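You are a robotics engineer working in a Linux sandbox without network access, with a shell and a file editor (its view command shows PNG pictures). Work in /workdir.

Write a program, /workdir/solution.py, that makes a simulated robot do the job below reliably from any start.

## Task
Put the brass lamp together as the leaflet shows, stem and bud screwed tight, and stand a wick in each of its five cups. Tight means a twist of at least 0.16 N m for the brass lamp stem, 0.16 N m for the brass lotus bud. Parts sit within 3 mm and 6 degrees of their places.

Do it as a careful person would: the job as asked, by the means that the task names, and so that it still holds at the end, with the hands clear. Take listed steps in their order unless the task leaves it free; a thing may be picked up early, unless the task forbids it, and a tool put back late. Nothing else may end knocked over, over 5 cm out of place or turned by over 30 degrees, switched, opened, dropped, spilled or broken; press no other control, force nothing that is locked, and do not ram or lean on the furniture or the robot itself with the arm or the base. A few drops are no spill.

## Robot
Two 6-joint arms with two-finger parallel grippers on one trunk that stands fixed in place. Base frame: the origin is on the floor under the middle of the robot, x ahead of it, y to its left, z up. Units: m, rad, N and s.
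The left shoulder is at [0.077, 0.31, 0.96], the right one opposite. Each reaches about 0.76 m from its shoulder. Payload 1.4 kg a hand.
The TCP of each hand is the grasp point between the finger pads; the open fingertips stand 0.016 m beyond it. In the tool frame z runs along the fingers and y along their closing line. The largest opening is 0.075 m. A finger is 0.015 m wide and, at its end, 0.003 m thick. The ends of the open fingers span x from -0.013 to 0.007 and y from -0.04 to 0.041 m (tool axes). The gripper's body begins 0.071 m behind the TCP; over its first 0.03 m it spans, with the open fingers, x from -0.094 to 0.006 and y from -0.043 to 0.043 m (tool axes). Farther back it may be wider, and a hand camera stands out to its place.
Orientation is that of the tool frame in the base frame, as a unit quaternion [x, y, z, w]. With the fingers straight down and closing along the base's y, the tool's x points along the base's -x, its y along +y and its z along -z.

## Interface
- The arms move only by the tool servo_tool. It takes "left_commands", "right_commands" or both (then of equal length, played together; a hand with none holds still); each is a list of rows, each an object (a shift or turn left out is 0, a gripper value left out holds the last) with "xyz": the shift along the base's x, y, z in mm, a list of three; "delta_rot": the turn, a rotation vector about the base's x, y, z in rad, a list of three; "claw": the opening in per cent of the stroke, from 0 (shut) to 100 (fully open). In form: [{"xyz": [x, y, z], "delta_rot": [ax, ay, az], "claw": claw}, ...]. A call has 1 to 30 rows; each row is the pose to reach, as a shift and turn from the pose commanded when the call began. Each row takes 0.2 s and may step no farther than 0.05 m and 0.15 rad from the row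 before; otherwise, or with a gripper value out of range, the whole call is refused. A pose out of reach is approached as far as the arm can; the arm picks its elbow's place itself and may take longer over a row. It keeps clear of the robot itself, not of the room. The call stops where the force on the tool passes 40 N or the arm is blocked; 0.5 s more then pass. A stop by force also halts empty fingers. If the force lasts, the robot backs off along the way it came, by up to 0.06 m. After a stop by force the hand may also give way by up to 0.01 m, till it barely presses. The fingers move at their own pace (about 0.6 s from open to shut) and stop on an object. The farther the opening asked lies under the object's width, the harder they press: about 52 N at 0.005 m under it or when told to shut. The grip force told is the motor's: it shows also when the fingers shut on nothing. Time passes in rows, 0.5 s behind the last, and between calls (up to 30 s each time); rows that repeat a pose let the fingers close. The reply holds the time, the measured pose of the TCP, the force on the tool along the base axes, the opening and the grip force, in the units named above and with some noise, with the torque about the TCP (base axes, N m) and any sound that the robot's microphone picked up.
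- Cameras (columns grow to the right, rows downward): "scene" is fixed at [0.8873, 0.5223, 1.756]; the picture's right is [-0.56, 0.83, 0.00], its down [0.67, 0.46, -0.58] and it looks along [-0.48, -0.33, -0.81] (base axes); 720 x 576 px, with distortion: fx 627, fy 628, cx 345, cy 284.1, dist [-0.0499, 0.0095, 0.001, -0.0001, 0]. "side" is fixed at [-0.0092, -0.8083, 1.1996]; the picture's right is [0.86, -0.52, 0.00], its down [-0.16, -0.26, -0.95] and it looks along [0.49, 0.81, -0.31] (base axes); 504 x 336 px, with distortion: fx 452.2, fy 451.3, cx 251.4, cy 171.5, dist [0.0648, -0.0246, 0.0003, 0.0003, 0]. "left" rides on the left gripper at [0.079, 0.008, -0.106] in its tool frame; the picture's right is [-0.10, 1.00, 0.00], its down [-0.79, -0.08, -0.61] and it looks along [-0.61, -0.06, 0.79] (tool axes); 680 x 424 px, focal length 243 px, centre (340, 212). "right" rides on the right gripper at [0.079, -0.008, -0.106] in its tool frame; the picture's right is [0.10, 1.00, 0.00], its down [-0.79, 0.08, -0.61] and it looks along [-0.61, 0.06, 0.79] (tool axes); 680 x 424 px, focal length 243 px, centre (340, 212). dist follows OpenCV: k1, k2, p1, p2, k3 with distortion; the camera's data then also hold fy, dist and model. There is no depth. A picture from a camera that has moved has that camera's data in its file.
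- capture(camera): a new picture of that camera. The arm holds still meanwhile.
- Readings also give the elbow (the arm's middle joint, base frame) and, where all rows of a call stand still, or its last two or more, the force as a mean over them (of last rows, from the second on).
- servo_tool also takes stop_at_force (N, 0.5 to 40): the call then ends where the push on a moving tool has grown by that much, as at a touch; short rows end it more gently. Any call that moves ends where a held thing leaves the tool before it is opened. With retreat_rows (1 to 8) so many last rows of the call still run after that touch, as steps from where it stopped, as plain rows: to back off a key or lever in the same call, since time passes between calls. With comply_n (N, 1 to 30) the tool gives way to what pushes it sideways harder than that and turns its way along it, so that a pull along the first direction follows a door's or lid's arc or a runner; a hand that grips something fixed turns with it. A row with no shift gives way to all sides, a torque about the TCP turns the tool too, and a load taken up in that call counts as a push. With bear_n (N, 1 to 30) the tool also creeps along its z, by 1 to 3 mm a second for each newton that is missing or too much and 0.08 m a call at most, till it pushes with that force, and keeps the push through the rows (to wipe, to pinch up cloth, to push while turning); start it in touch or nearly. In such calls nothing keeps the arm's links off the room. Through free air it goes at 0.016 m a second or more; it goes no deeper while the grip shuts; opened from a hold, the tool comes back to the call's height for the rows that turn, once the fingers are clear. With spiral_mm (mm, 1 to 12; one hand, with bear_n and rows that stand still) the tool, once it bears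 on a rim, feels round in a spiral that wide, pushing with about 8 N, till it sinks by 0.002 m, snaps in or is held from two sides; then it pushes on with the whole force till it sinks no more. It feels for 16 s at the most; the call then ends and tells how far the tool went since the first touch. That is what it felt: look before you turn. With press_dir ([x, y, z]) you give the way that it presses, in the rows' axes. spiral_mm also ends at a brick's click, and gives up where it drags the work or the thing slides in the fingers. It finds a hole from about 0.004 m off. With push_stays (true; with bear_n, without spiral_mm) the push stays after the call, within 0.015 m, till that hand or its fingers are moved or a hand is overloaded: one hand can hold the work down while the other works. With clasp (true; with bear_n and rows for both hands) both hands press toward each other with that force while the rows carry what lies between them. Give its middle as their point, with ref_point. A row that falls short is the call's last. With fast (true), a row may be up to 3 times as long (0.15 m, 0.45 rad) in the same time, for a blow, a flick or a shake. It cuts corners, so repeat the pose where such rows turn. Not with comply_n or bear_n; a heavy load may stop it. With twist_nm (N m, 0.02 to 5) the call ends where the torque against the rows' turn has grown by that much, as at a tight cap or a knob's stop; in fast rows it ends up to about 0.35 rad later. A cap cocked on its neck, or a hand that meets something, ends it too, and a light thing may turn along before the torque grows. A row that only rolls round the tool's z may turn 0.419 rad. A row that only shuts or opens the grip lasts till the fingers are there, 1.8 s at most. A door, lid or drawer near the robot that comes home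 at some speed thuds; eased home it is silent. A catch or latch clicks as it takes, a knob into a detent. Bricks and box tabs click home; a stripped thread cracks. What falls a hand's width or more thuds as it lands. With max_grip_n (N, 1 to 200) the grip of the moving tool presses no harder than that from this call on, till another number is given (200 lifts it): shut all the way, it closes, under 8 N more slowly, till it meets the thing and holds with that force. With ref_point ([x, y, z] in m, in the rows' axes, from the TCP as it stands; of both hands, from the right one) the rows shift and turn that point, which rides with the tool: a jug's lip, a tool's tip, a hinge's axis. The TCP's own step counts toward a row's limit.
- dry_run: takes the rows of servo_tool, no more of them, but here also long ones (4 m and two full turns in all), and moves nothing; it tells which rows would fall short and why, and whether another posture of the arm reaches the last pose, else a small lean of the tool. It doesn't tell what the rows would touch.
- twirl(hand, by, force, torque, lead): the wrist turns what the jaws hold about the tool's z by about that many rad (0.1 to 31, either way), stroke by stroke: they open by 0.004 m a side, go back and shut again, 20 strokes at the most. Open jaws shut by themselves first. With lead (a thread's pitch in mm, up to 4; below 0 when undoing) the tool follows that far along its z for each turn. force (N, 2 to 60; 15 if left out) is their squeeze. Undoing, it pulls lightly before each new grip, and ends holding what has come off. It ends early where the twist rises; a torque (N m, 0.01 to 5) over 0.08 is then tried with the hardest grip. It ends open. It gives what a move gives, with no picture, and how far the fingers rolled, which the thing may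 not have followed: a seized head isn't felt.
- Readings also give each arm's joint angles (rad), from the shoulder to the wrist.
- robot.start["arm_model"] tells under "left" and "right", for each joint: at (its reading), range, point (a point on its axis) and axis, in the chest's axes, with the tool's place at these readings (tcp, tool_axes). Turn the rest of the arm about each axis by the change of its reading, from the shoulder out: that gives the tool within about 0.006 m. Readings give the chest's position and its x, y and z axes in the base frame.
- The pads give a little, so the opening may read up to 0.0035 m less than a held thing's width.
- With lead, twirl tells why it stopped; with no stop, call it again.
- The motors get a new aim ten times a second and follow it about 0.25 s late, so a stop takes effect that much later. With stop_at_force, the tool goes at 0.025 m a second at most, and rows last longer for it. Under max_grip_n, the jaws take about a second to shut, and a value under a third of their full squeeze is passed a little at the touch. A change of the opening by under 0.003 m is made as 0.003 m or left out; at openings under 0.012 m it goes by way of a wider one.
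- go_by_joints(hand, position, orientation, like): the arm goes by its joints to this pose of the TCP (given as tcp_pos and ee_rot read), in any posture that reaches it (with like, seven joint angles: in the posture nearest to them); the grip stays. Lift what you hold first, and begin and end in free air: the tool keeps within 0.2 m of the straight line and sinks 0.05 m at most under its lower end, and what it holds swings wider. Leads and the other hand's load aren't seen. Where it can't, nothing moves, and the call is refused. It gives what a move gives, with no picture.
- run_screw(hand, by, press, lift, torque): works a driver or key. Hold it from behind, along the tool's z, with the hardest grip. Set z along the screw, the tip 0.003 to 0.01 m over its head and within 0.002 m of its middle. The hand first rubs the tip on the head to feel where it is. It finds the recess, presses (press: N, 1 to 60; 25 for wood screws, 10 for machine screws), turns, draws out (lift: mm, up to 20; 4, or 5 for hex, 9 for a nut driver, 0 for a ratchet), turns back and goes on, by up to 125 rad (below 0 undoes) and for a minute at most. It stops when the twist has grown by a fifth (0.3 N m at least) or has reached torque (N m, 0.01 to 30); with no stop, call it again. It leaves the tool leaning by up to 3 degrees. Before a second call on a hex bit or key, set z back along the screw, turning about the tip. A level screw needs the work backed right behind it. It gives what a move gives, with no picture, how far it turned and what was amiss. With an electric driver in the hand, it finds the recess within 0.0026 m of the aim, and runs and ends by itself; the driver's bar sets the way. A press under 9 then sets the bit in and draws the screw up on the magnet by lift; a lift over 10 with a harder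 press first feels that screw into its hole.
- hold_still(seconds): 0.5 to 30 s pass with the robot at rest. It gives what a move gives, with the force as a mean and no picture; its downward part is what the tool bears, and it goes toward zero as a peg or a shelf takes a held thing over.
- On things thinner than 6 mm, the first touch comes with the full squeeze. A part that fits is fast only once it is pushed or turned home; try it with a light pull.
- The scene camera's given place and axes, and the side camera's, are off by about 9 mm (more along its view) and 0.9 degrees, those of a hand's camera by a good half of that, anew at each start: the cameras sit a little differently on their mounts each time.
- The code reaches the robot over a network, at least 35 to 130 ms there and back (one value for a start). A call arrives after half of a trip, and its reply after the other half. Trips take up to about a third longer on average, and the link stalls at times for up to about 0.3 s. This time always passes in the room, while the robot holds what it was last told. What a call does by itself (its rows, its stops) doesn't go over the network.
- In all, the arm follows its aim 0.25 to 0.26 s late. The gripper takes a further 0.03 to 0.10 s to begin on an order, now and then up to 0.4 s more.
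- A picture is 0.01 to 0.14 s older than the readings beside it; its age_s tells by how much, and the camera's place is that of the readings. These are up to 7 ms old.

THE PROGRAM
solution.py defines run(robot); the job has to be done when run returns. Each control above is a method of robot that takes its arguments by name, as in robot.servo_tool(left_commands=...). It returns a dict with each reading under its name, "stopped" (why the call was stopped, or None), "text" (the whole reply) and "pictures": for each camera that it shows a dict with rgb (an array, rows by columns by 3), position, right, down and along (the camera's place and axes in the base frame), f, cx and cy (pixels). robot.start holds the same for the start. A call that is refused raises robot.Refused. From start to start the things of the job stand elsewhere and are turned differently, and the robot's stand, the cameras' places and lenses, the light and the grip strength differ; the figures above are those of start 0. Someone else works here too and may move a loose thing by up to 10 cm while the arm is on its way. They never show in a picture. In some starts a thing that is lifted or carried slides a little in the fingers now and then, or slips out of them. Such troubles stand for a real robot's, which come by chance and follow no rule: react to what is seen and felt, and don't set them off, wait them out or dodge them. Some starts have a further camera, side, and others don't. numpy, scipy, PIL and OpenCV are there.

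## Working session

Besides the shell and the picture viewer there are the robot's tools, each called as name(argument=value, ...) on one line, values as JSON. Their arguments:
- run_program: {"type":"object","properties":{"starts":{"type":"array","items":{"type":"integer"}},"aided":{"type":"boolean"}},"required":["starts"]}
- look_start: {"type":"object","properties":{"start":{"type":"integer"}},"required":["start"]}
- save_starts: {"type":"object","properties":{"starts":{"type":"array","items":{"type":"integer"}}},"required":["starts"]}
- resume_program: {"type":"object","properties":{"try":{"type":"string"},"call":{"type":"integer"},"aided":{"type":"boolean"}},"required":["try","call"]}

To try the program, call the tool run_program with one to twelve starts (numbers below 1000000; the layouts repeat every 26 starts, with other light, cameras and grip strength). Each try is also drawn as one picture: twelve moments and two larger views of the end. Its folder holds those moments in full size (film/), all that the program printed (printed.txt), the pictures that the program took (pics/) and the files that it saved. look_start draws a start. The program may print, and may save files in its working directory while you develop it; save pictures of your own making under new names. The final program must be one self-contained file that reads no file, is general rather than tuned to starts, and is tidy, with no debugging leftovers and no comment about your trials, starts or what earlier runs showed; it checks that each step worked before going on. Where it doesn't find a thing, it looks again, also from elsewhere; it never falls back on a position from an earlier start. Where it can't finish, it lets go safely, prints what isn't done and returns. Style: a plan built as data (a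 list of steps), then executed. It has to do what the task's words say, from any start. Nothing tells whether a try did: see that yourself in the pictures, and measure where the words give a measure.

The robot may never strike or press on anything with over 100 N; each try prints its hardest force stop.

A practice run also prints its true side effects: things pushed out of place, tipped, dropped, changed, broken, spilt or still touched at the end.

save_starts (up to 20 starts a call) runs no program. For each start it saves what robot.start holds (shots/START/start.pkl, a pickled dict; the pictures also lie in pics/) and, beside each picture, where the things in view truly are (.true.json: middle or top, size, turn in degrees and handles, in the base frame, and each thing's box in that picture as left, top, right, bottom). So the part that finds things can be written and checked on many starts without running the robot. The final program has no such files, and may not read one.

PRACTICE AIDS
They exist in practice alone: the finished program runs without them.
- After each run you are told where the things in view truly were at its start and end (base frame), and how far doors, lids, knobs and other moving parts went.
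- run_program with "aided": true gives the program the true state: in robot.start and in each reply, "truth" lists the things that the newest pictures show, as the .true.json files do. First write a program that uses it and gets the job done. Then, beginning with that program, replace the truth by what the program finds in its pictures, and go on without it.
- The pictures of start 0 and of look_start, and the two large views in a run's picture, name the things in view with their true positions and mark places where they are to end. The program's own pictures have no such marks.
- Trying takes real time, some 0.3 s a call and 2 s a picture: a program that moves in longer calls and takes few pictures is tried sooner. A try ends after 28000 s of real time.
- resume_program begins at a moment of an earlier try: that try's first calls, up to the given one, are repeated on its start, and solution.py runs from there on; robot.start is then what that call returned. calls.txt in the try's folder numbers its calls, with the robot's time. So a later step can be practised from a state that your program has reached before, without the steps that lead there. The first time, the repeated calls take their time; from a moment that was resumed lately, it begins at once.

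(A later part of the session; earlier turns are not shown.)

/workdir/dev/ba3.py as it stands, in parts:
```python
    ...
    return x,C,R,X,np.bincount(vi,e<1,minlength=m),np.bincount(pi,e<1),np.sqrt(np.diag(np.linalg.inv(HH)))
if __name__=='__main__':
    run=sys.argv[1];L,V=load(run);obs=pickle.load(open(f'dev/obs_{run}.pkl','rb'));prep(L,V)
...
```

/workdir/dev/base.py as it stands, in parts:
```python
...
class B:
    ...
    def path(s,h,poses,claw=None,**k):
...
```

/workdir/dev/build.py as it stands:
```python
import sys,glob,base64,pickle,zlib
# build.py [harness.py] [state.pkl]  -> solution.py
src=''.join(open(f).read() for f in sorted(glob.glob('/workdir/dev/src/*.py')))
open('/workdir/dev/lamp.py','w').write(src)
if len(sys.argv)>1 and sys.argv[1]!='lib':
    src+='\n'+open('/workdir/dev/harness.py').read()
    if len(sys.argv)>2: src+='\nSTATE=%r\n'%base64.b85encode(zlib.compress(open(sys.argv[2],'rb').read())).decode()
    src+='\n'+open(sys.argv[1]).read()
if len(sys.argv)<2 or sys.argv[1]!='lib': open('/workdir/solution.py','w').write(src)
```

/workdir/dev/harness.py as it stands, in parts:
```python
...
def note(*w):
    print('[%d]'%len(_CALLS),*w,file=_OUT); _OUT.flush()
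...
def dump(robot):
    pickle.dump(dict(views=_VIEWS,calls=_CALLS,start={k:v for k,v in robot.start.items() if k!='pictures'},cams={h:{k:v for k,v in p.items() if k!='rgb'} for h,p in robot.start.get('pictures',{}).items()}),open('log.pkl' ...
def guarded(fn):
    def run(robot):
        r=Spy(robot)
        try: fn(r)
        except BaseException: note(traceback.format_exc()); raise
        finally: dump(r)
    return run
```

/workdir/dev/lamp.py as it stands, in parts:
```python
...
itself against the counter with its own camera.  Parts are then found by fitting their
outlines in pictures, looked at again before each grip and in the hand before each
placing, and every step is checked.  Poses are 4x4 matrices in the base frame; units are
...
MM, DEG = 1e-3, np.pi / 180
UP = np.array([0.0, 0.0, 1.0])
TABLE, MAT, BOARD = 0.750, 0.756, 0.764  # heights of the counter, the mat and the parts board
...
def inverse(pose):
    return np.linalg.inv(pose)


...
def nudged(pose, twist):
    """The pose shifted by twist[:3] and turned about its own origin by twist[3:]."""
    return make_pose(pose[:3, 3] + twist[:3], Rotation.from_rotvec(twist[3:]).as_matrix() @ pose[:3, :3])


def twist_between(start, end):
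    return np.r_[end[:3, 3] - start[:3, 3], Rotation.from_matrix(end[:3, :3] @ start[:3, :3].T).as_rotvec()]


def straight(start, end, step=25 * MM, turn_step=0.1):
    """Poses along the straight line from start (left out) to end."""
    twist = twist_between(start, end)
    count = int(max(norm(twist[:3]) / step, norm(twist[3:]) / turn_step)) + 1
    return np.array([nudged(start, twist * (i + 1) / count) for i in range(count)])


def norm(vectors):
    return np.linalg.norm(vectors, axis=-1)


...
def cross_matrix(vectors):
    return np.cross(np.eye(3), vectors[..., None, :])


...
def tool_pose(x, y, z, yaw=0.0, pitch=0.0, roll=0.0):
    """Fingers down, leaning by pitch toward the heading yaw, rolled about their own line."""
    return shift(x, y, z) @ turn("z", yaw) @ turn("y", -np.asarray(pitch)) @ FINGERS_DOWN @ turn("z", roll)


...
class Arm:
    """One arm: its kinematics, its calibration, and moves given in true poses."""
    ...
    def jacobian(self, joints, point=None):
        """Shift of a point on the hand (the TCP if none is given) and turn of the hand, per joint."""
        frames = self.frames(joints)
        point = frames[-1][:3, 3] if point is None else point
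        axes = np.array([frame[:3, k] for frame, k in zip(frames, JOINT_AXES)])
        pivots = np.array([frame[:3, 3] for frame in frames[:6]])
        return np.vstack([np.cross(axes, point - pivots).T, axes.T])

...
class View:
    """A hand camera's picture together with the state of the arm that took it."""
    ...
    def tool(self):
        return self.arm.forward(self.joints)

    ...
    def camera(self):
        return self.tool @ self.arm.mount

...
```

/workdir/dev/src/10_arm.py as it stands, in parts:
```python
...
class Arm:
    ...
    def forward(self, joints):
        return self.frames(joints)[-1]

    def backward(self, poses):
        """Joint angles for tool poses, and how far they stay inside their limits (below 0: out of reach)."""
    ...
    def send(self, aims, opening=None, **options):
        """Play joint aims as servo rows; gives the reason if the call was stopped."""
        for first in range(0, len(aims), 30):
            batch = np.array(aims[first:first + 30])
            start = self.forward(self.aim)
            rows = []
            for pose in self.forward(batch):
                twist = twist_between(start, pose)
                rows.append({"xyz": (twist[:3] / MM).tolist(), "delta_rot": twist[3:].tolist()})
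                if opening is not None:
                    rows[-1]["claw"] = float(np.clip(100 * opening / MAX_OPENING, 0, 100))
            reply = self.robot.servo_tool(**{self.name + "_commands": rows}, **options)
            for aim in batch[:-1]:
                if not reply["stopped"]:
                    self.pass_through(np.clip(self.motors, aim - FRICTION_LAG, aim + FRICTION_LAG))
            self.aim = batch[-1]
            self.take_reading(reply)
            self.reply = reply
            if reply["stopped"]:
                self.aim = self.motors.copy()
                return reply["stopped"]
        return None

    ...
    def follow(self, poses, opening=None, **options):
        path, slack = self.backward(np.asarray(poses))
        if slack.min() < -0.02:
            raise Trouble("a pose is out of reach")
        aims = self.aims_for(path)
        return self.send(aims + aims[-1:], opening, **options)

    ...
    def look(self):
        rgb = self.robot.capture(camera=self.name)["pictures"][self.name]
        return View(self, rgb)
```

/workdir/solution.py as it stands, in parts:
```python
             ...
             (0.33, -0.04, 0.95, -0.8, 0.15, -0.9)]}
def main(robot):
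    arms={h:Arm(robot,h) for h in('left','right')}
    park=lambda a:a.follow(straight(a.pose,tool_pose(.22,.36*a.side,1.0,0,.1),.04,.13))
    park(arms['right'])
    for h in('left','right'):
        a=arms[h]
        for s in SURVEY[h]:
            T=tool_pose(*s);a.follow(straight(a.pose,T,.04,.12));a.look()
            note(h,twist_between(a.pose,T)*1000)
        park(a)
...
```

View /workdir/v/m.png

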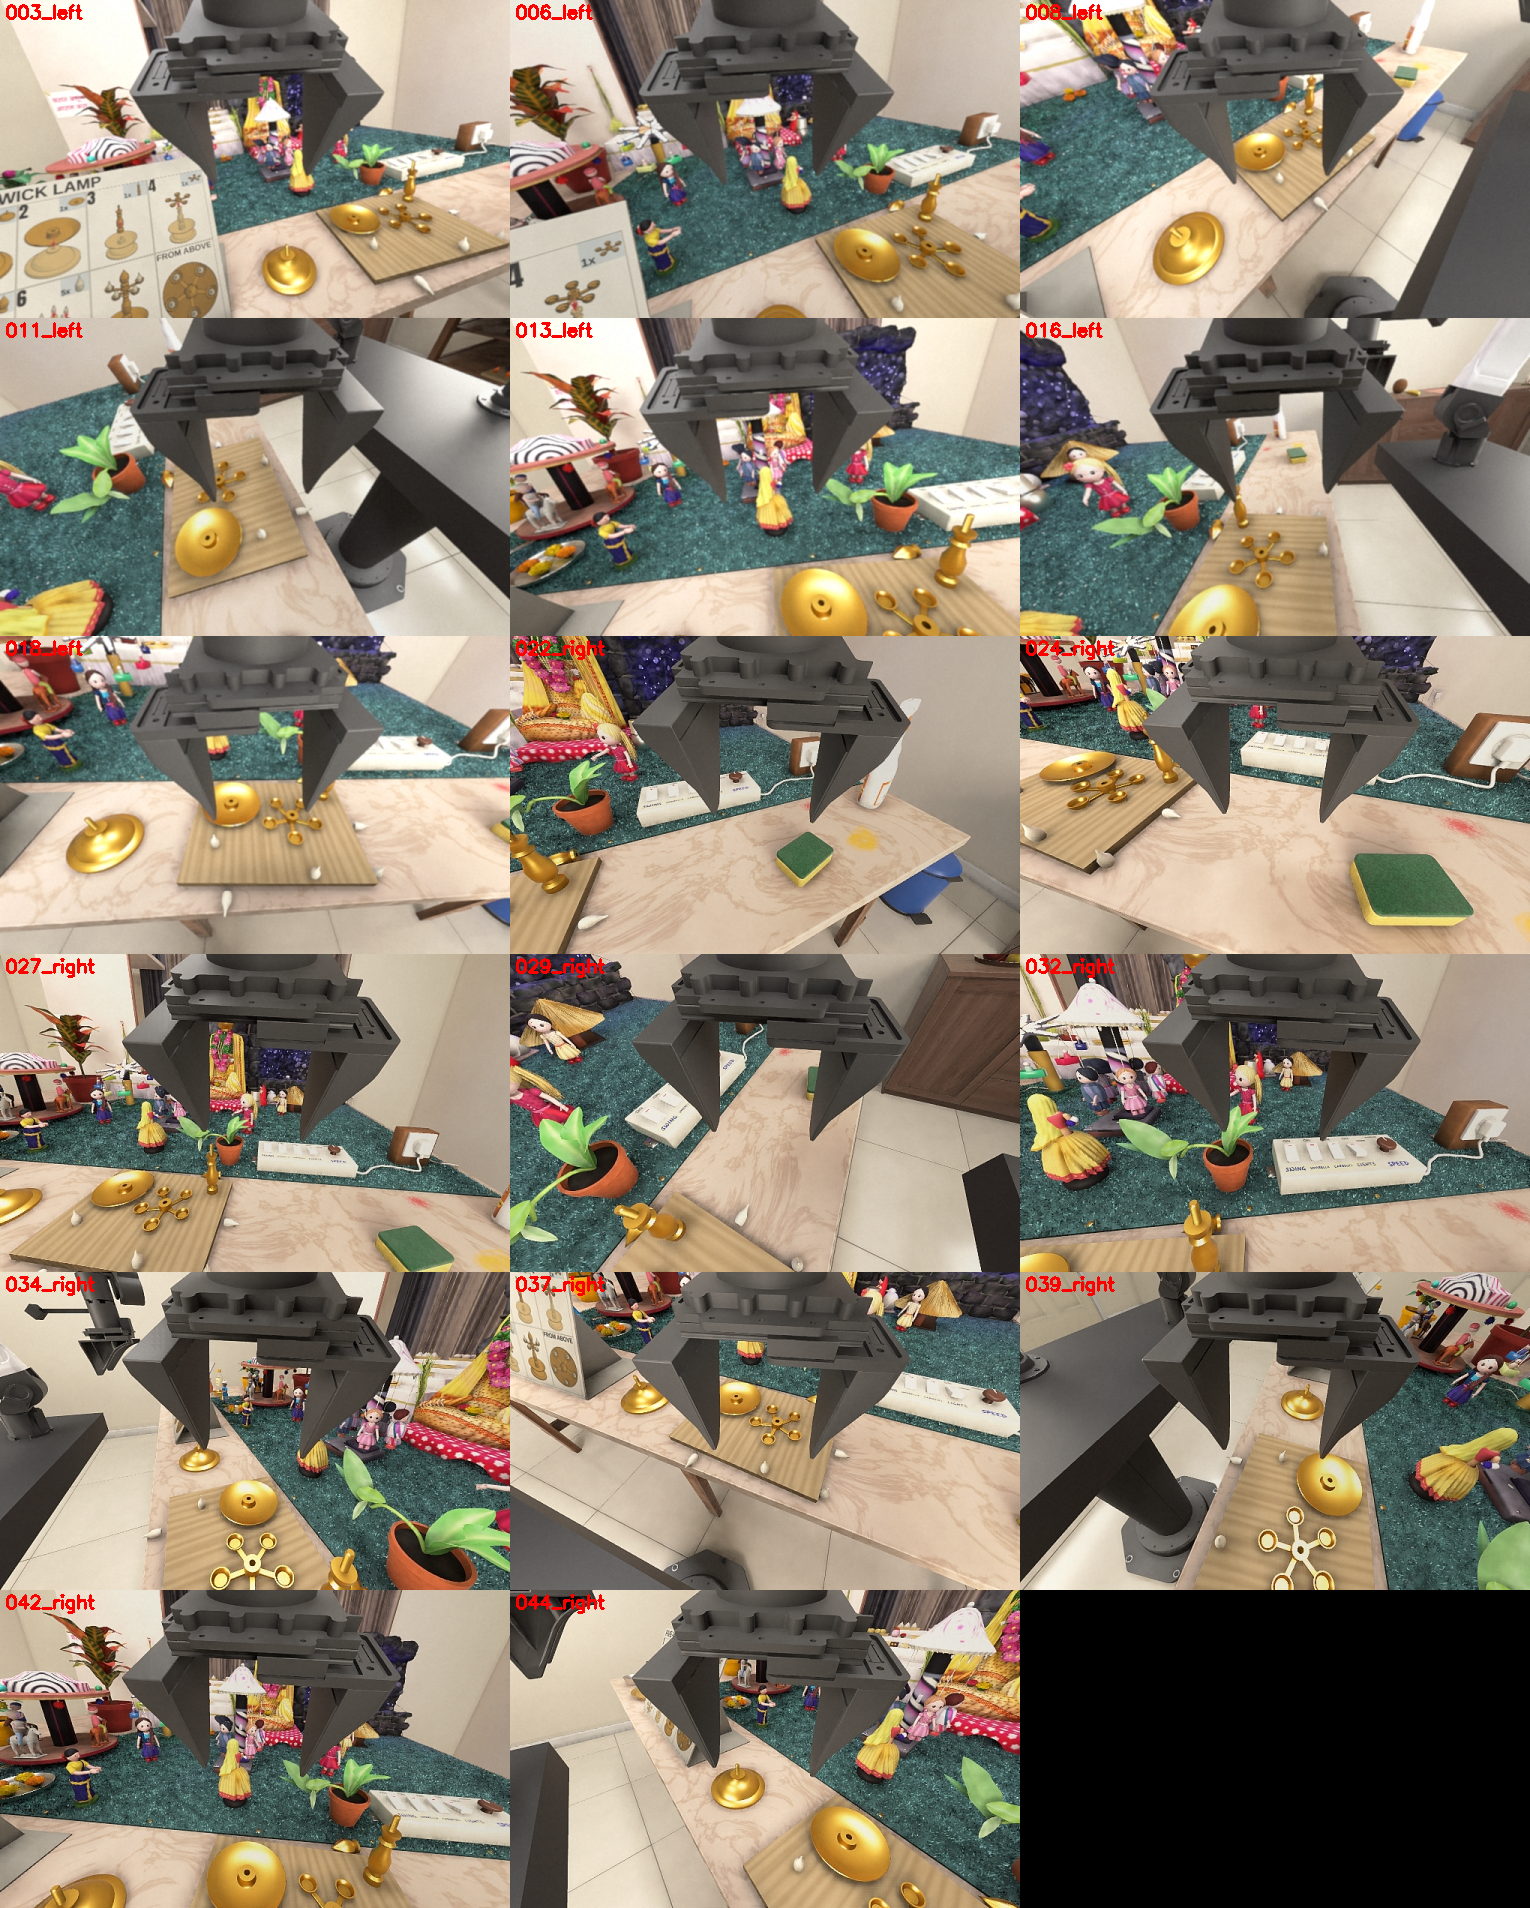

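View /workdir/start0/pics/000_scene.png

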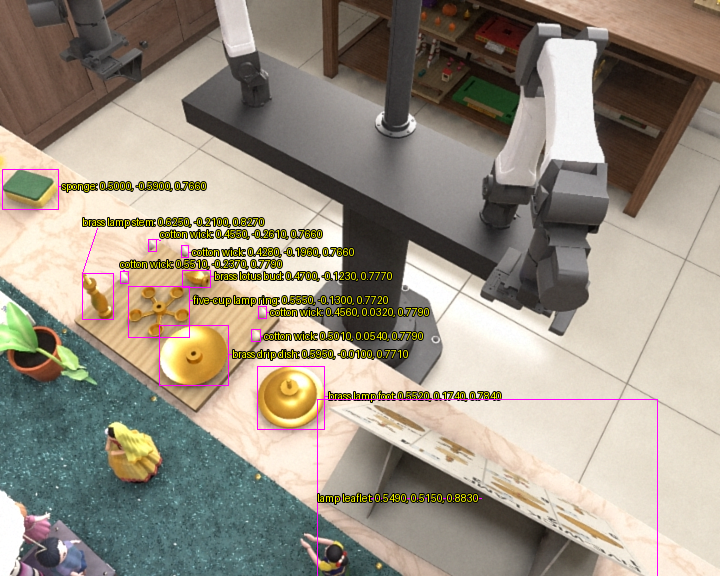

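```bash
cd /workdir && cat > dev/off.py <<'EOF'
# offline helpers: rebuild arms and views from a run's log
import sys,pickle,glob,json,time
sys.path.insert(0,'/workdir/dev')
import lamp
from lamp import *
np.set_printoptions(precision=3,suppress=True,linewidth=200)
class Fake:
    def __init__(s,start): s.start=start
def load(run,calibrated=False):
    L=pickle.load(open(f'/workdir/runs/{run}/log.pkl','rb'))
    st=dict(L['start']);st['pictures']=L['cams']
    rob=Fake(st);arms={h:Arm(rob,h) for h in('left','right')}
    V=[]
    for i,d in enumerate(L['views']):
        a=arms[d['hand']]
        v=View(a,dict(d['pic'],rgb=cv2.imdecode(d['png'],1)));v.reading=d['reading'];v.width=d['width'];v.id=i;v.call=d['call'];V.append(v)
        if calibrated: a.offset=d['offset'].copy();a.mount=d['mount'].copy()
    return L,arms,V
def save(name,rgb): cv2.imwrite(f'/workdir/v/{name}.png',np.ascontiguousarray(rgb[...,::-1] if rgb.ndim==3 else rgb))
def tile(ims,cols):
    h=max(i.shape[0] for i in ims);w=max(i.shape[1] for i in ims)
    ims=[cv2.copyMakeBorder(i if i.ndim==3 else np.dstack([i]*3),0,h-i.shape[0]+2,0,w-i.shape[1]+2,0) for i in ims]
    while len(ims)%cols: ims.append(np.zeros_like(ims[0]))
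    return np.vstack([np.hstack(ims[i:i+cols]) for i in range(0,len(ims),cols)])
def truth(n):
    out=[];on=False
    for l in open('/workdir/layouts.txt'):
        if l.startswith('=='): on=int(l.split()[1])==n%26
        elif on:
            nm=l[3:26].strip();c=eval(l[l.index('('):l.index(')')+1]);r=l[l.index(')')+1:]
            r=r[r.index(']')+1:].split() if ']' in r else ['0','0']
            out.append((nm,np.array(c),float(r[0]),float(r[1])))
    return out
EOF
python3 dev/build.py lib; cat > /tmp/a.py <<'EOF'
import sys;sys.path.insert(0,'/workdir/dev')
from off import *
L,arms,V=load('006_start4')
ims=[]
for h in('left','right'):
    G=np.array([v.rgb for v in V if v.arm.name==h]).astype(np.float32)
    m=G.mean(0).astype(np.uint8)
    ims.append(cv2.resize(m[140:424,150:540],None,fx=3,fy=3,interpolation=cv2.INTER_CUBIC))
    print(arms[h].mount, V[0].width)
save('a',tile(ims,1))
EOF
python3 /tmp/a.py
```

```text
[[-0.098 -0.787 -0.609  0.08 ]
 [ 0.995 -0.078 -0.059  0.009]
 [-0.    -0.611  0.791 -0.107]
 [ 0.     0.     0.     1.   ]] 0.075
[[ 0.099 -0.787 -0.609  0.079]
 [ 0.995  0.079  0.06  -0.007]
 [ 0.001 -0.612  0.791 -0.107]
 [ 0.     0.     0.     1.   ]] 0.075
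```

View /workdir/v/a.png

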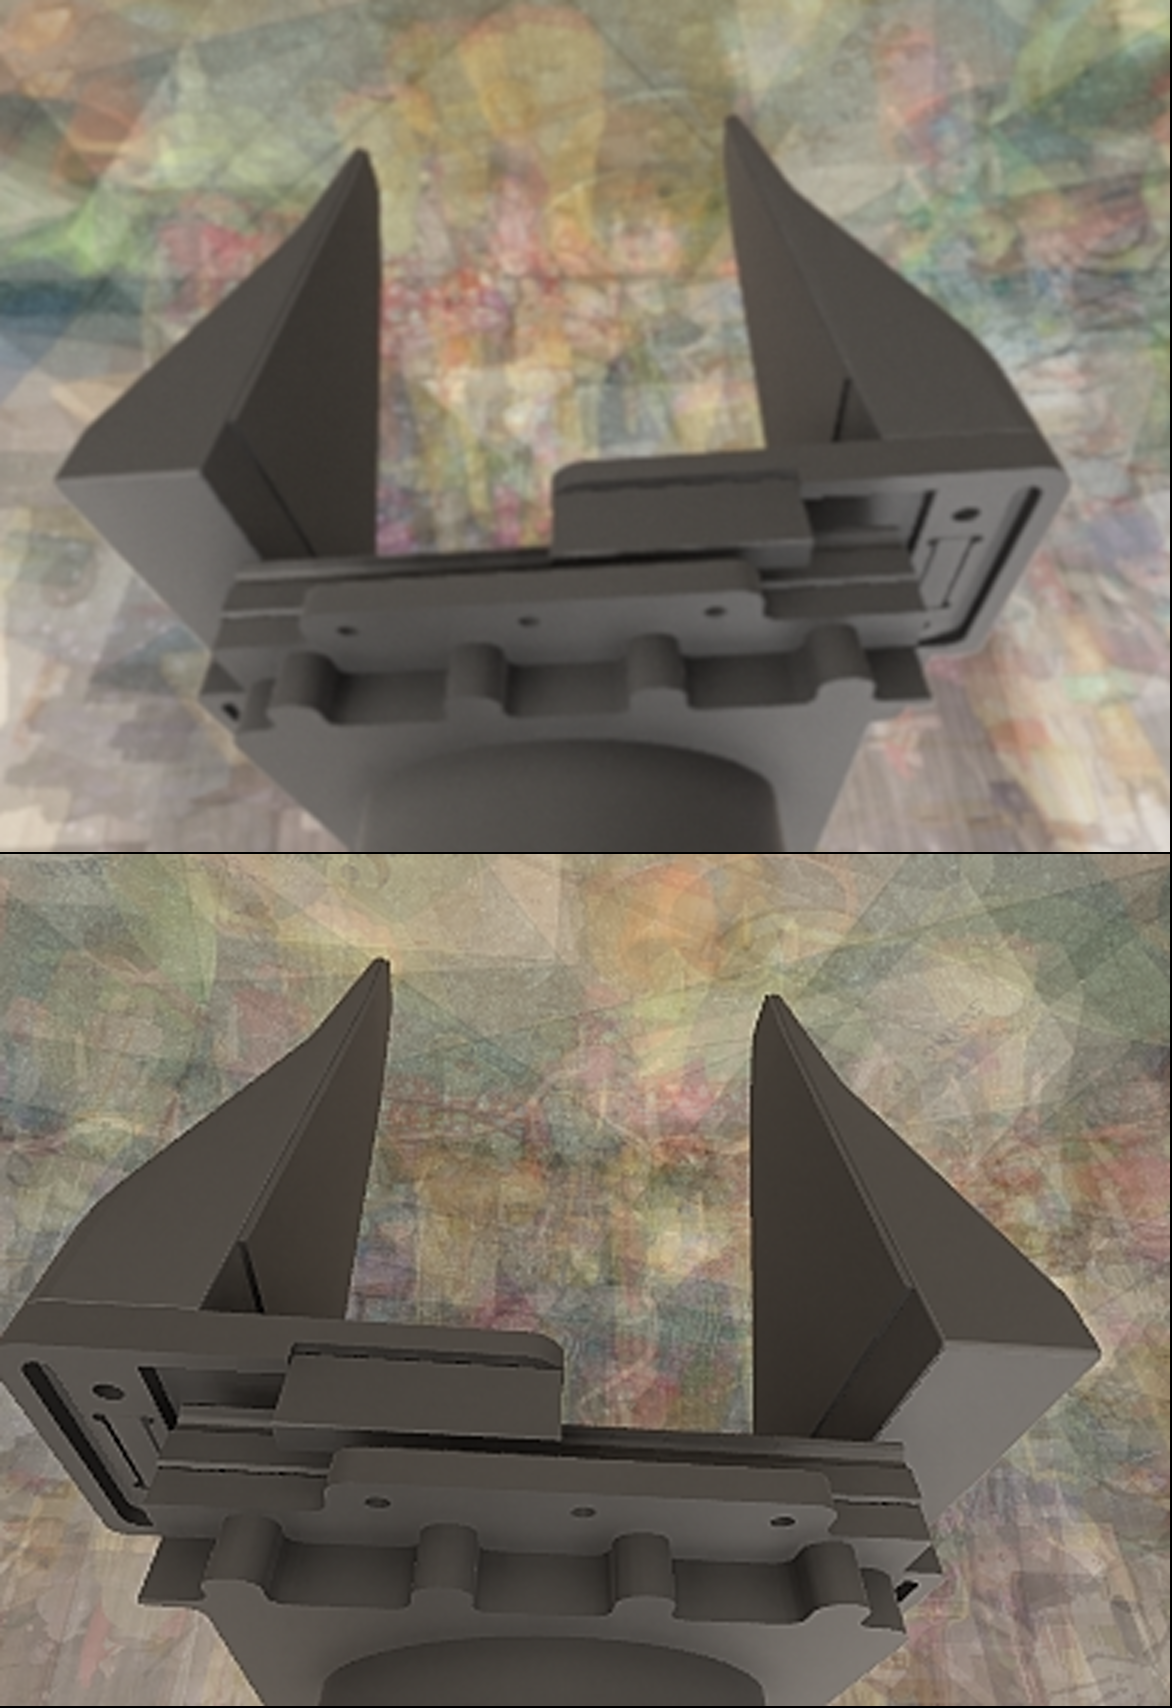

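```bash
cd /workdir && cat > dev/cal0.py <<'EOF'
from off import *
CELL=1.5*MM; AREA=(0.2,-0.75,0.92,0.55)
def overhead(view):
    """The picture spread out on the counter."""
    size=(int((AREA[3]-AREA[1])/CELL),int((AREA[2]-AREA[0])/CELL))
    ground=np.array([[0,CELL,AREA[0]],[CELL,0,AREA[1]],[0,0,TABLE],[0,0,1]])
    warp=view.lens@inverse(view.camera)[:3]@ground
    flags=cv2.INTER_LINEAR|cv2.WARP_INVERSE_MAP
    fine=warp@np.array([[.5,0,-.25],[0,.5,-.25],[0,0,1]])
    rgb=cv2.resize(cv2.warpPerspective(view.rgb,fine,(2*size[0],2*size[1]),flags=flags),size,interpolation=cv2.INTER_AREA).astype(np.float32)+4
    seen=cv2.warpPerspective(view.clear.astype(np.uint8)*255,warp,size,flags=flags)==255
    cols,rows=np.meshgrid(np.arange(size[0]),np.arange(size[1]))
    depth=warp[2,0]*cols+warp[2,1]*rows+warp[2,2]
    eye=view.camera[:3,3]
    reach=np.sqrt((rows*CELL+AREA[0]-eye[0])**2+(cols*CELL+AREA[1]-eye[1])**2+(eye[2]-TABLE)**2)
    blur=depth*reach/(eye[2]-TABLE)/view.lens[0,0]
    seen&=(depth>.03)&(blur<3.2*MM)
    grey=np.log(rgb.mean(2))
    g=lambda a,s:cv2.GaussianBlur(a,(0,0),s)
    w=seen.astype(np.float32)
    detail=(g(grey*w,1.0)/(g(w,1.0)+1e-6)-g(grey*w,5)/(g(w,5)+1e-6))*w
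    r,gr,b=np.moveaxis(g(rgb,1.5),2,0)
    mat=seen&(gr>1.15*r)&(b>1.05*r)&(gr<150)
    counter=seen&(r>gr)&(r>100)&(b>.62*r)
    return dict(warp=warp,detail=np.clip(detail,-.12,.12),mat=mat,counter=counter,seen=seen,blur=blur,rgb=rgb)
def matches(views,radius,half=15,step=16,least=.6):
    maps=[overhead(v) for v in views]
    for m in maps:
        share=lambda a:cv2.blur(a.astype(np.float32),(2*half+1,)*2)
        m['height']=np.where(share(m['seen'])<.999,0,np.where(share(m['mat'])>.9,MAT,np.where(share(m['counter'])>.97,TABLE,0)))
        m['pad']=np.pad(m['detail'],radius)
    out=[]
    for i,a in enumerate(maps):
        for j,b in enumerate(maps[:i]):
            common=(a['height']>0)&(a['height']==b['height'])
            grid=np.zeros_like(common);grid[half+(i*5)%step:-half:step,half+(j*5)%step:-half:step]=1
            for r,c in np.argwhere(common&grid):
                s=cv2.matchTemplate(b['pad'][r-half:r+half+2*radius+1,c-half:c+half+2*radius+1],a['detail'][r-half:r+half+1,c-half:c+half+1],cv2.TM_CCOEFF_NORMED)
                _,top,_,(x,y)=cv2.minMaxLoc(s)
                if top<least or not(0<x<2*radius and 0<y<2*radius): continue
                gy,gx=np.gradient(s[y-1:y+2,x-1:x+2])
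                H=-np.array([[s[y,x-1]+s[y,x+1]-2*top,(gx[2,1]-gx[0,1])/2],[(gx[2,1]-gx[0,1])/2,s[y-1,x]+s[y+1,x]-2*top]])
                if np.linalg.eigvalsh(H)[0]<.01: continue
                d=np.linalg.solve(H,[gx[1,1],gy[1,1]])+[x-radius,y-radius]
                pa=a['warp']@[c,r,1];pb=b['warp']@[c+d[0],r+d[1],1]
                out.append([i,j,*(np.linalg.solve(views[i].lens,pa/pa[2])),*(np.linalg.solve(views[j].lens,pb/pb[2])),a['height'][r,c],np.hypot(a['blur'][r,c],b['blur'][r,c]),top,r,c])
    return np.array(out),maps
def adjust(arms,views,M,prior,scales):
    arms=list(arms.values());n=24+6*len(views)
    pair=M[:,:2].astype(int);rays=M[:,2:8].reshape(-1,2,3);sigma=.15*M[:,9]+.1*MM
    for scale in scales:
        cams=np.array([v.camera for v in views])
        D=np.zeros((len(views),6,n))
        for i,v in enumerate(views):
            k=12*arms.index(v.arm);J=v.arm.jacobian(v.joints,cams[i,:3,3])
            D[i,:,k:k+6]=D[i,:,24+6*i:30+6*i]=J;D[i,:,k+6:k+12]=linalg.block_diag(*[v.tool[:3,:3]]*2)
        eye=cams[pair,:3,3];d=np.einsum('nkij,nkj->nki',cams[pair,:3,:3],rays)
        d*=((M[:,8,None]-eye[...,2])/d[...,2])[...,None]
        miss=((eye+d)[:,0]-(eye+d)[:,1])[:,:2]
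        P=(np.eye(3)-d[...,:,None]*UP/d[...,2,None,None])[...,:2,:]
        J=np.concatenate([P,-P@cross_matrix(d)],-1)*np.array([1,-1])[:,None,None]
        w=1/(1+(norm(miss)/sigma/scale)**2)/sigma**2*.3
        A=np.zeros((len(M),2,len(views),6));A[np.arange(len(M))[:,None],:,pair]=J;A=A.reshape(2*len(M),-1);w2=np.repeat(w,2)
        Df=D.reshape(-1,n)
        now=np.concatenate([np.r_[a.offset,twist_between(prior[a.name][0],a.mount)] for a in arms]+[v.tweak for v in views])
        W=linalg.block_diag(*[linalg.block_diag(np.eye(6)/(2*DEG)**2,prior[a.name][1]) for a in arms],np.eye(6*len(views))/(.05*DEG)**2)
        H=Df.T@((A.T*w2)@A)@Df+W
        x=-np.linalg.solve(H,Df.T@(A.T@(w2*miss.ravel()))+W@now)
        for k,a in enumerate(arms): a.offset=a.offset+x[12*k:12*k+6];a.mount=nudged(a.mount,x[12*k+6:12*k+12])
        for i,v in enumerate(views): v.tweak=v.tweak+x[24+6*i:30+6*i]
    return norm(miss)/sigma,np.linalg.inv(H)[:24,:24]
def static_mask(V):
    for h in('left','right'):
        vs=[v for v in V if v.arm.name==h]
        if not vs: continue
        G=np.array([cv2.GaussianBlur(v.rgb,(0,0),1) for v in vs]).astype(np.float32)
        m=(np.median(G.max(3)-G.min(3),0)<22)&(G.mean(3).mean(0)<120)&(G.mean(3).std(0)<25);m[:150]=0
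        m=cv2.morphologyEx(m.astype(np.uint8),cv2.MORPH_OPEN,np.ones((3,3)));m=cv2.morphologyEx(m,cv2.MORPH_CLOSE,np.ones((15,15)))
        l,_=ndimage.label(m);m=ndimage.binary_fill_holes(l==np.bincount(l[l>0]).argmax())
        for v in vs: v.clear=~ndimage.binary_dilation(m,iterations=7)
def calib(arms,V,verbose=True):
    prior={h:(a.mount.copy(),np.diag(1/np.r_[[4*MM]*3,[.4*DEG]*3]**2)) for h,a in arms.items()}
    for rad,least,sc in((30,.55,np.geomspace(80,4,12)),(14,.55,np.geomspace(20,2,8)),(4,.6,[3,2,1.5,1.5]),(3,.6,[1.5]*3)):
        t=time.time();M,maps=matches(V,rad,least=least);t1=time.time()-t
        e,C=adjust(arms,V,M,prior,sc)
        hs=np.array([v.arm.side for v in V])[M[:,:2].astype(int)]
        if verbose: print(rad,len(M),'inl',(e<2).sum(),'cross',((e<2)&(hs.sum(1)==0)).sum(),'mat',((e<2)&(M[:,8]==MAT)).sum(),'med %.2f t %.1f %.1f'%(np.median(e),t1,time.time()-t))
    if verbose:
        for k,(h,a) in enumerate(arms.items()):
            m=twist_between(prior[h][0],a.mount);sd=np.sqrt(np.diag(C))[12*k:12*k+12]
            print(h,a.offset/DEG,m[:3]/MM,m[3:]/DEG,'\n   sd',sd[:6]/DEG,sd[6:9]/MM,sd[9:]/DEG)
        print('tweak',np.array([v.tweak for v in V]).std(0)/DEG,np.bincount(M[e<2,:2].astype(int).ravel()))
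    return M,maps,e
if __name__=='__main__':
  for run in sys.argv[1:]:
    L,arms,V=load(run);static_mask(V)
    M,maps,e=calib(arms,V)
    pickle.dump(({h:(a.offset,a.mount) for h,a in arms.items()},[v.tweak for v in V]),open(f'/workdir/dev/cal_{run}.pkl','wb'))
  ims=[]
  for m in maps[1::3]:
    ims+=[(m['rgb']*m['seen'][...,None]).clip(0,255).astype(np.uint8),(np.dstack([m['detail']*1000+128]*3)+np.dstack([m['counter']*30,m['mat']*30,0*m['mat']])).clip(0,255).astype(np.uint8)]
  save('a',cv2.resize(tile(ims,4),None,fx=.5,fy=.5,interpolation=cv2.INTER_AREA))
EOF
cd dev && python3 cal0.py 006_start6 006_start12 006_start4; python3 -c "
import pickle,numpy as np
np.set_printoptions(precision=3,suppress=True,linewidth=200)
x=pickle.load(open('pba_004_start4.pkl','rb'))[0]
for y in (x[:24],x[24:48]): print(np.degrees(y[:6]),y[6:9]*1000,np.degrees(y[9:12]))"
```

```text
30 1160 inl 848 cross 127 mat 9 med 1.14 t 1.3 1.4
14 1611 inl 1406 cross 456 mat 31 med 0.62 t 2.1 2.2
4 1539 inl 1381 cross 442 mat 7 med 0.59 t 1.5 1.5
3 1523 inl 1361 cross 430 mat 5 med 0.58 t 1.5 1.5
left [ 1.29   0.24   0.598  3.587  0.305 -0.195] [ 5.315  1.017 -7.77 ] [-0.07  -0.75  -0.023] 
   sd [0.108 0.164 0.467 0.398 0.128 0.393] [0.592 0.967 1.469] [0.093 0.096 0.383]
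right [ 1.813  0.38  -0.7    1.764 -1.324 -1.885] [-0.788  2.181 -5.55 ] [-0.386 -0.404 -0.121] 
   sd [0.086 0.114 0.289 0.235 0.078 0.388] [0.391 0.873 0.889] [0.065 0.055 0.384]
tweak [0.041 0.04  0.029 0.032 0.063 0.029] [167  77 160  93  83   4 298 303 196 265 232 128  36 279 106 137 158]
30 510 inl 110 cross 37 mat 0 med 4.45 t 0.9 1.0
14 621 inl 167 cross 66 mat 5 med 3.59 t 1.6 1.7
4 564 inl 173 cross 79 mat 1 med 3.25 t 1.1 1.2
3 498 inl 215 cross 100 mat 0 med 2.35 t 1.2 1.2
left [-2.014  0.61  -0.392 -3.932  0.684  0.989] [ 6.74  -7.984 -2.058] [-0.36  -0.766  0.22 ] 
   sd [0.148 0.29  0.615 0.508 0.165 0.396] [0.769 1.091 1.683] [0.131 0.114 0.383]
right [-1.287  0.524  0.403  0.457 -0.915  2.056] [-3.171 -0.818 -3.019] [0.084 0.721 0.105] 
   sd [0.182 0.223 0.436 0.341 0.146 0.398] [0.913 1.156 1.202] [0.135 0.153 0.385]
tweak [0.049 0.03  0.039 0.035 0.044 0.024] [28 21 23 65  6 47 54  0 28 47  2  4 21 40 16 18 10]
30 1338 inl 913 cross 137 mat 16 med 1.06 t 1.0 1.1
14 1740 inl 1362 cross 407 mat 39 med 0.62 t 1.8 1.9
4 1585 inl 1343 cross 410 mat 13 med 0.49 t 1.5 1.5
3 1537 inl 1338 cross 417 mat 13 med 0.48 t 1.5 1.5
left [-0.628  0.604 -0.877  1.704  1.732  3.159] [ 7.284  2.92  -9.739] [-0.742 -0.642  0.074] 
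   sd [0.099 0.197 0.475 0.402 0.118 0.391] [0.512 1.01  1.513] [0.096 0.087 0.383]
right [ 0.546 -0.214  0.057  0.977 -0.686  1.723] [ 1.385 -1.149 -4.383] [ 0.127 -0.558  0.092] 
   sd [0.092 0.125 0.282 0.229 0.08  0.388] [0.366 0.888 0.875] [0.066 0.058 0.384]
tweak [0.056 0.04  0.034 0.028 0.056 0.024] [ 61  89 161  50  88  11 311 316 253 267 275  98  12 359  49 157 119]
[-0.     0.55  -0.526  1.226  1.69  -3.664] [ 4.569  4.115 -9.146] [-0.462  0.002  0.01 ]
[-0.001 -0.234  0.376  0.949  0.595  1.544] [ 0.161 -0.593 -3.273] [ 0.212 -0.338  0.095]
```

View /workdir/v/a.png

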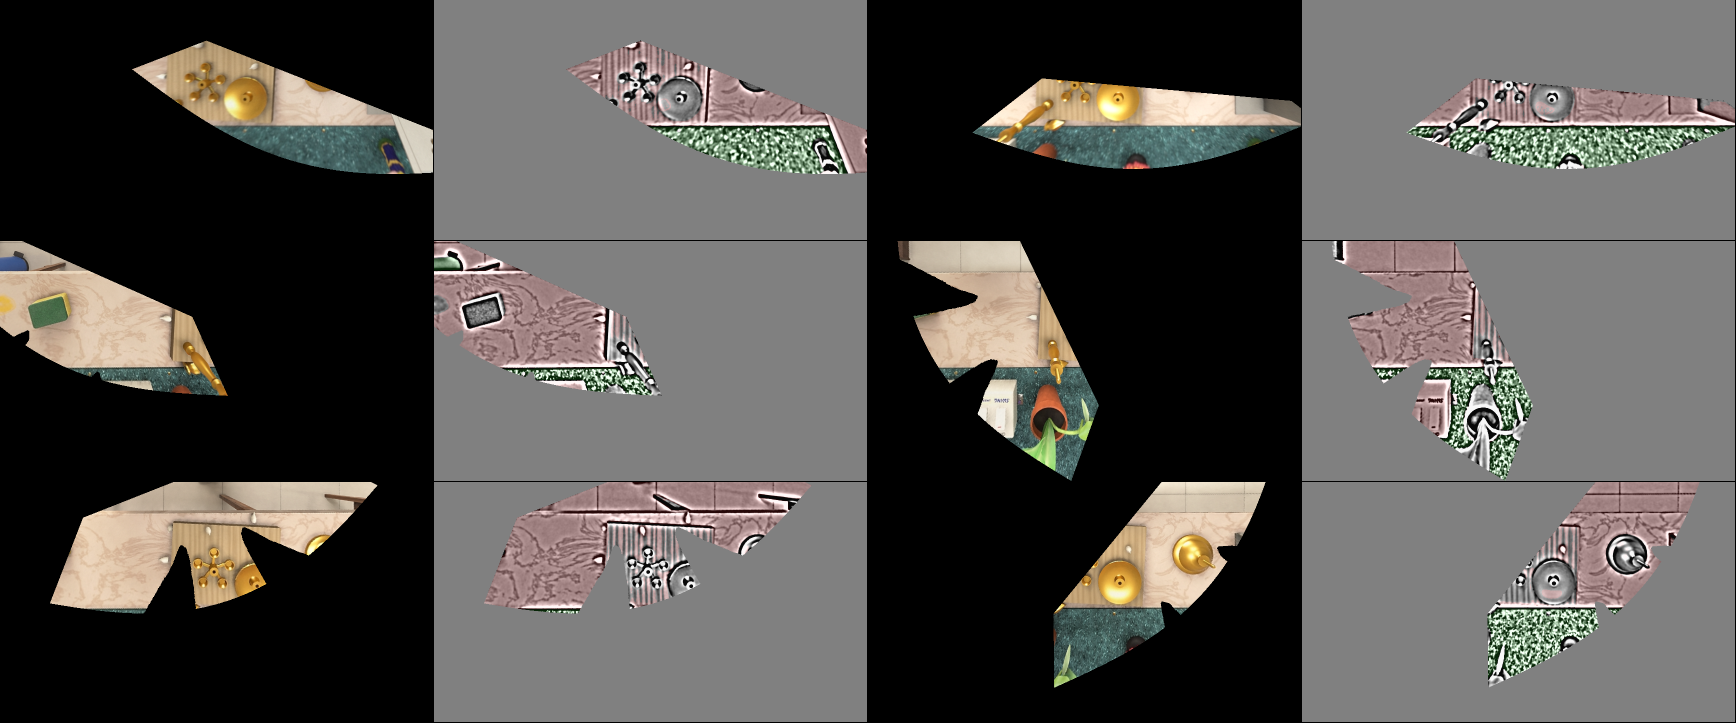

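```bash
cd /workdir && python3 - <<'EOF'
s=open('dev/src/10_arm.py').read()
old=s[s.index('        for first in range(0, len(aims), 30):'):s.index('            start = self.forward(self.aim)')]
new='''        spaced = [self.aim]
        for aim in aims:
            step = twist_between(self.forward(spaced[-1]), self.forward(aim))
            count = int(max(norm(step[:3]) / 0.046, norm(step[3:]) / 0.142)) + 1
            spaced.extend(np.linspace(spaced[-1], aim, count + 1)[1:])
        for first in range(1, len(spaced), 30):
            batch = np.array(spaced[first:first + 30])
'''
open('dev/src/10_arm.py','w').write(s.replace(old,new))
s=open('dev/harness.py').read()
s=s.replace("note(traceback.format_exc()); raise","note(traceback.format_exc()); print('EXC')")
open('dev/harness.py','w').write(s)
EOF
cat > dev/x_survey.py <<'EOF'
SURVEY = {  # x, y, z, heading, lean, roll
    "right": [(0.33, -0.47, 0.97, -0.3, 0.3, 0.0), (0.37, -0.45, 0.88, 0.2, 0.25, 0.0), (0.28, -0.30, 1.04, 0.0, 0.6, 0.0),
              (0.40, -0.30, 0.96, 0.0, 0.1, 1.2), (0.52, -0.27, 0.95, 0.0, 0.25, 0.0), (0.43, -0.17, 0.98, 1.0, 0.35, 0.0),
              (0.27, -0.17, 0.95, 0.1, 0.05, 0.0), (0.38, -0.08, 0.96, 0.6, 0.15, -1.1), (0.47, -0.08, 0.955, 0.1, 0.3, 0.0),
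              (0.35, 0.06, 0.97, 0.8, 0.3, 0.0)],
    "left": [(0.27, 0.28, 1.06, -0.1, 0.6, 0.0), (0.42, 0.2, 1.06, -0.2, 0.5, 0.0), (0.30, 0.10, 0.96, -0.2, 0.1, 0.0),
             (0.38, 0.06, 0.96, -0.6, 0.15, 1.1), (0.46, 0.05, 0.96, -0.1, 0.3, 0.0), (0.38, -0.03, 0.98, -1.2, 0.4, 0.0),
             (0.33, -0.04, 0.95, -0.8, 0.15, -0.9)]}
def main(robot):
    arms={h:Arm(robot,h) for h in('left','right')}
    park=lambda a:a.follow(straight(a.pose,tool_pose(.22,.36*a.side,1.0,0,.1),.04,.13))
    park(arms['right'])
    for h in('left','right'):
        a=arms[h]
        for s in SURVEY[h]:
            T=tool_pose(*s);a.follow(straight(a.pose,T,.04,.12));a.look()
        if h=='left': park(a)
    a.follow(straight(a.pose,tool_pose(.3,-.2,1.0,0,.1),.04,.12))
    a.follow(straight(a.pose,tool_pose(.33,-.47,.88,-1.,-.1),.04,.12))
    for w in(.075,.045,.02,0):
        a.send([a.aim]*5,w);a.look()
run=guarded(main)
EOF
python3 dev/build.py dev/x_survey.py && cat > /tmp/a.py <<'EOF'
import sys;sys.path.insert(0,'/workdir/dev')
from off import *
L,arms,V=load('006_start4')
s=open('/workdir/dev/x_survey.py').read();exec(s[:s.index('def main')])
for h in SURVEY:
    print([round(float(arms[h].backward(tool_pose(*p))[1]),2) for p in SURVEY[h]])
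print(arms['right'].backward(tool_pose(.33,-.47,.88,-1.,-.1)),arms['right'].backward(tool_pose(.3,-.2,1.0,0,.1)))
EOF
python3 /tmp/a.py
```

```text
[0.54, 0.77, 0.49, 0.37, 0.31, 0.43, 0.38, 0.37, 0.34, 0.32]
[0.4, 0.42, 0.35, 0.34, 0.28, 0.43, 0.29]
(array([-0.63 ,  0.481,  0.079, -0.467,  0.036,  0.368]), np.float64(0.43190331625092176)) (array([ 0.358,  0.026,  0.136, -0.256, -0.035,  0.357]), np.float64(0.22106852697646812))
```

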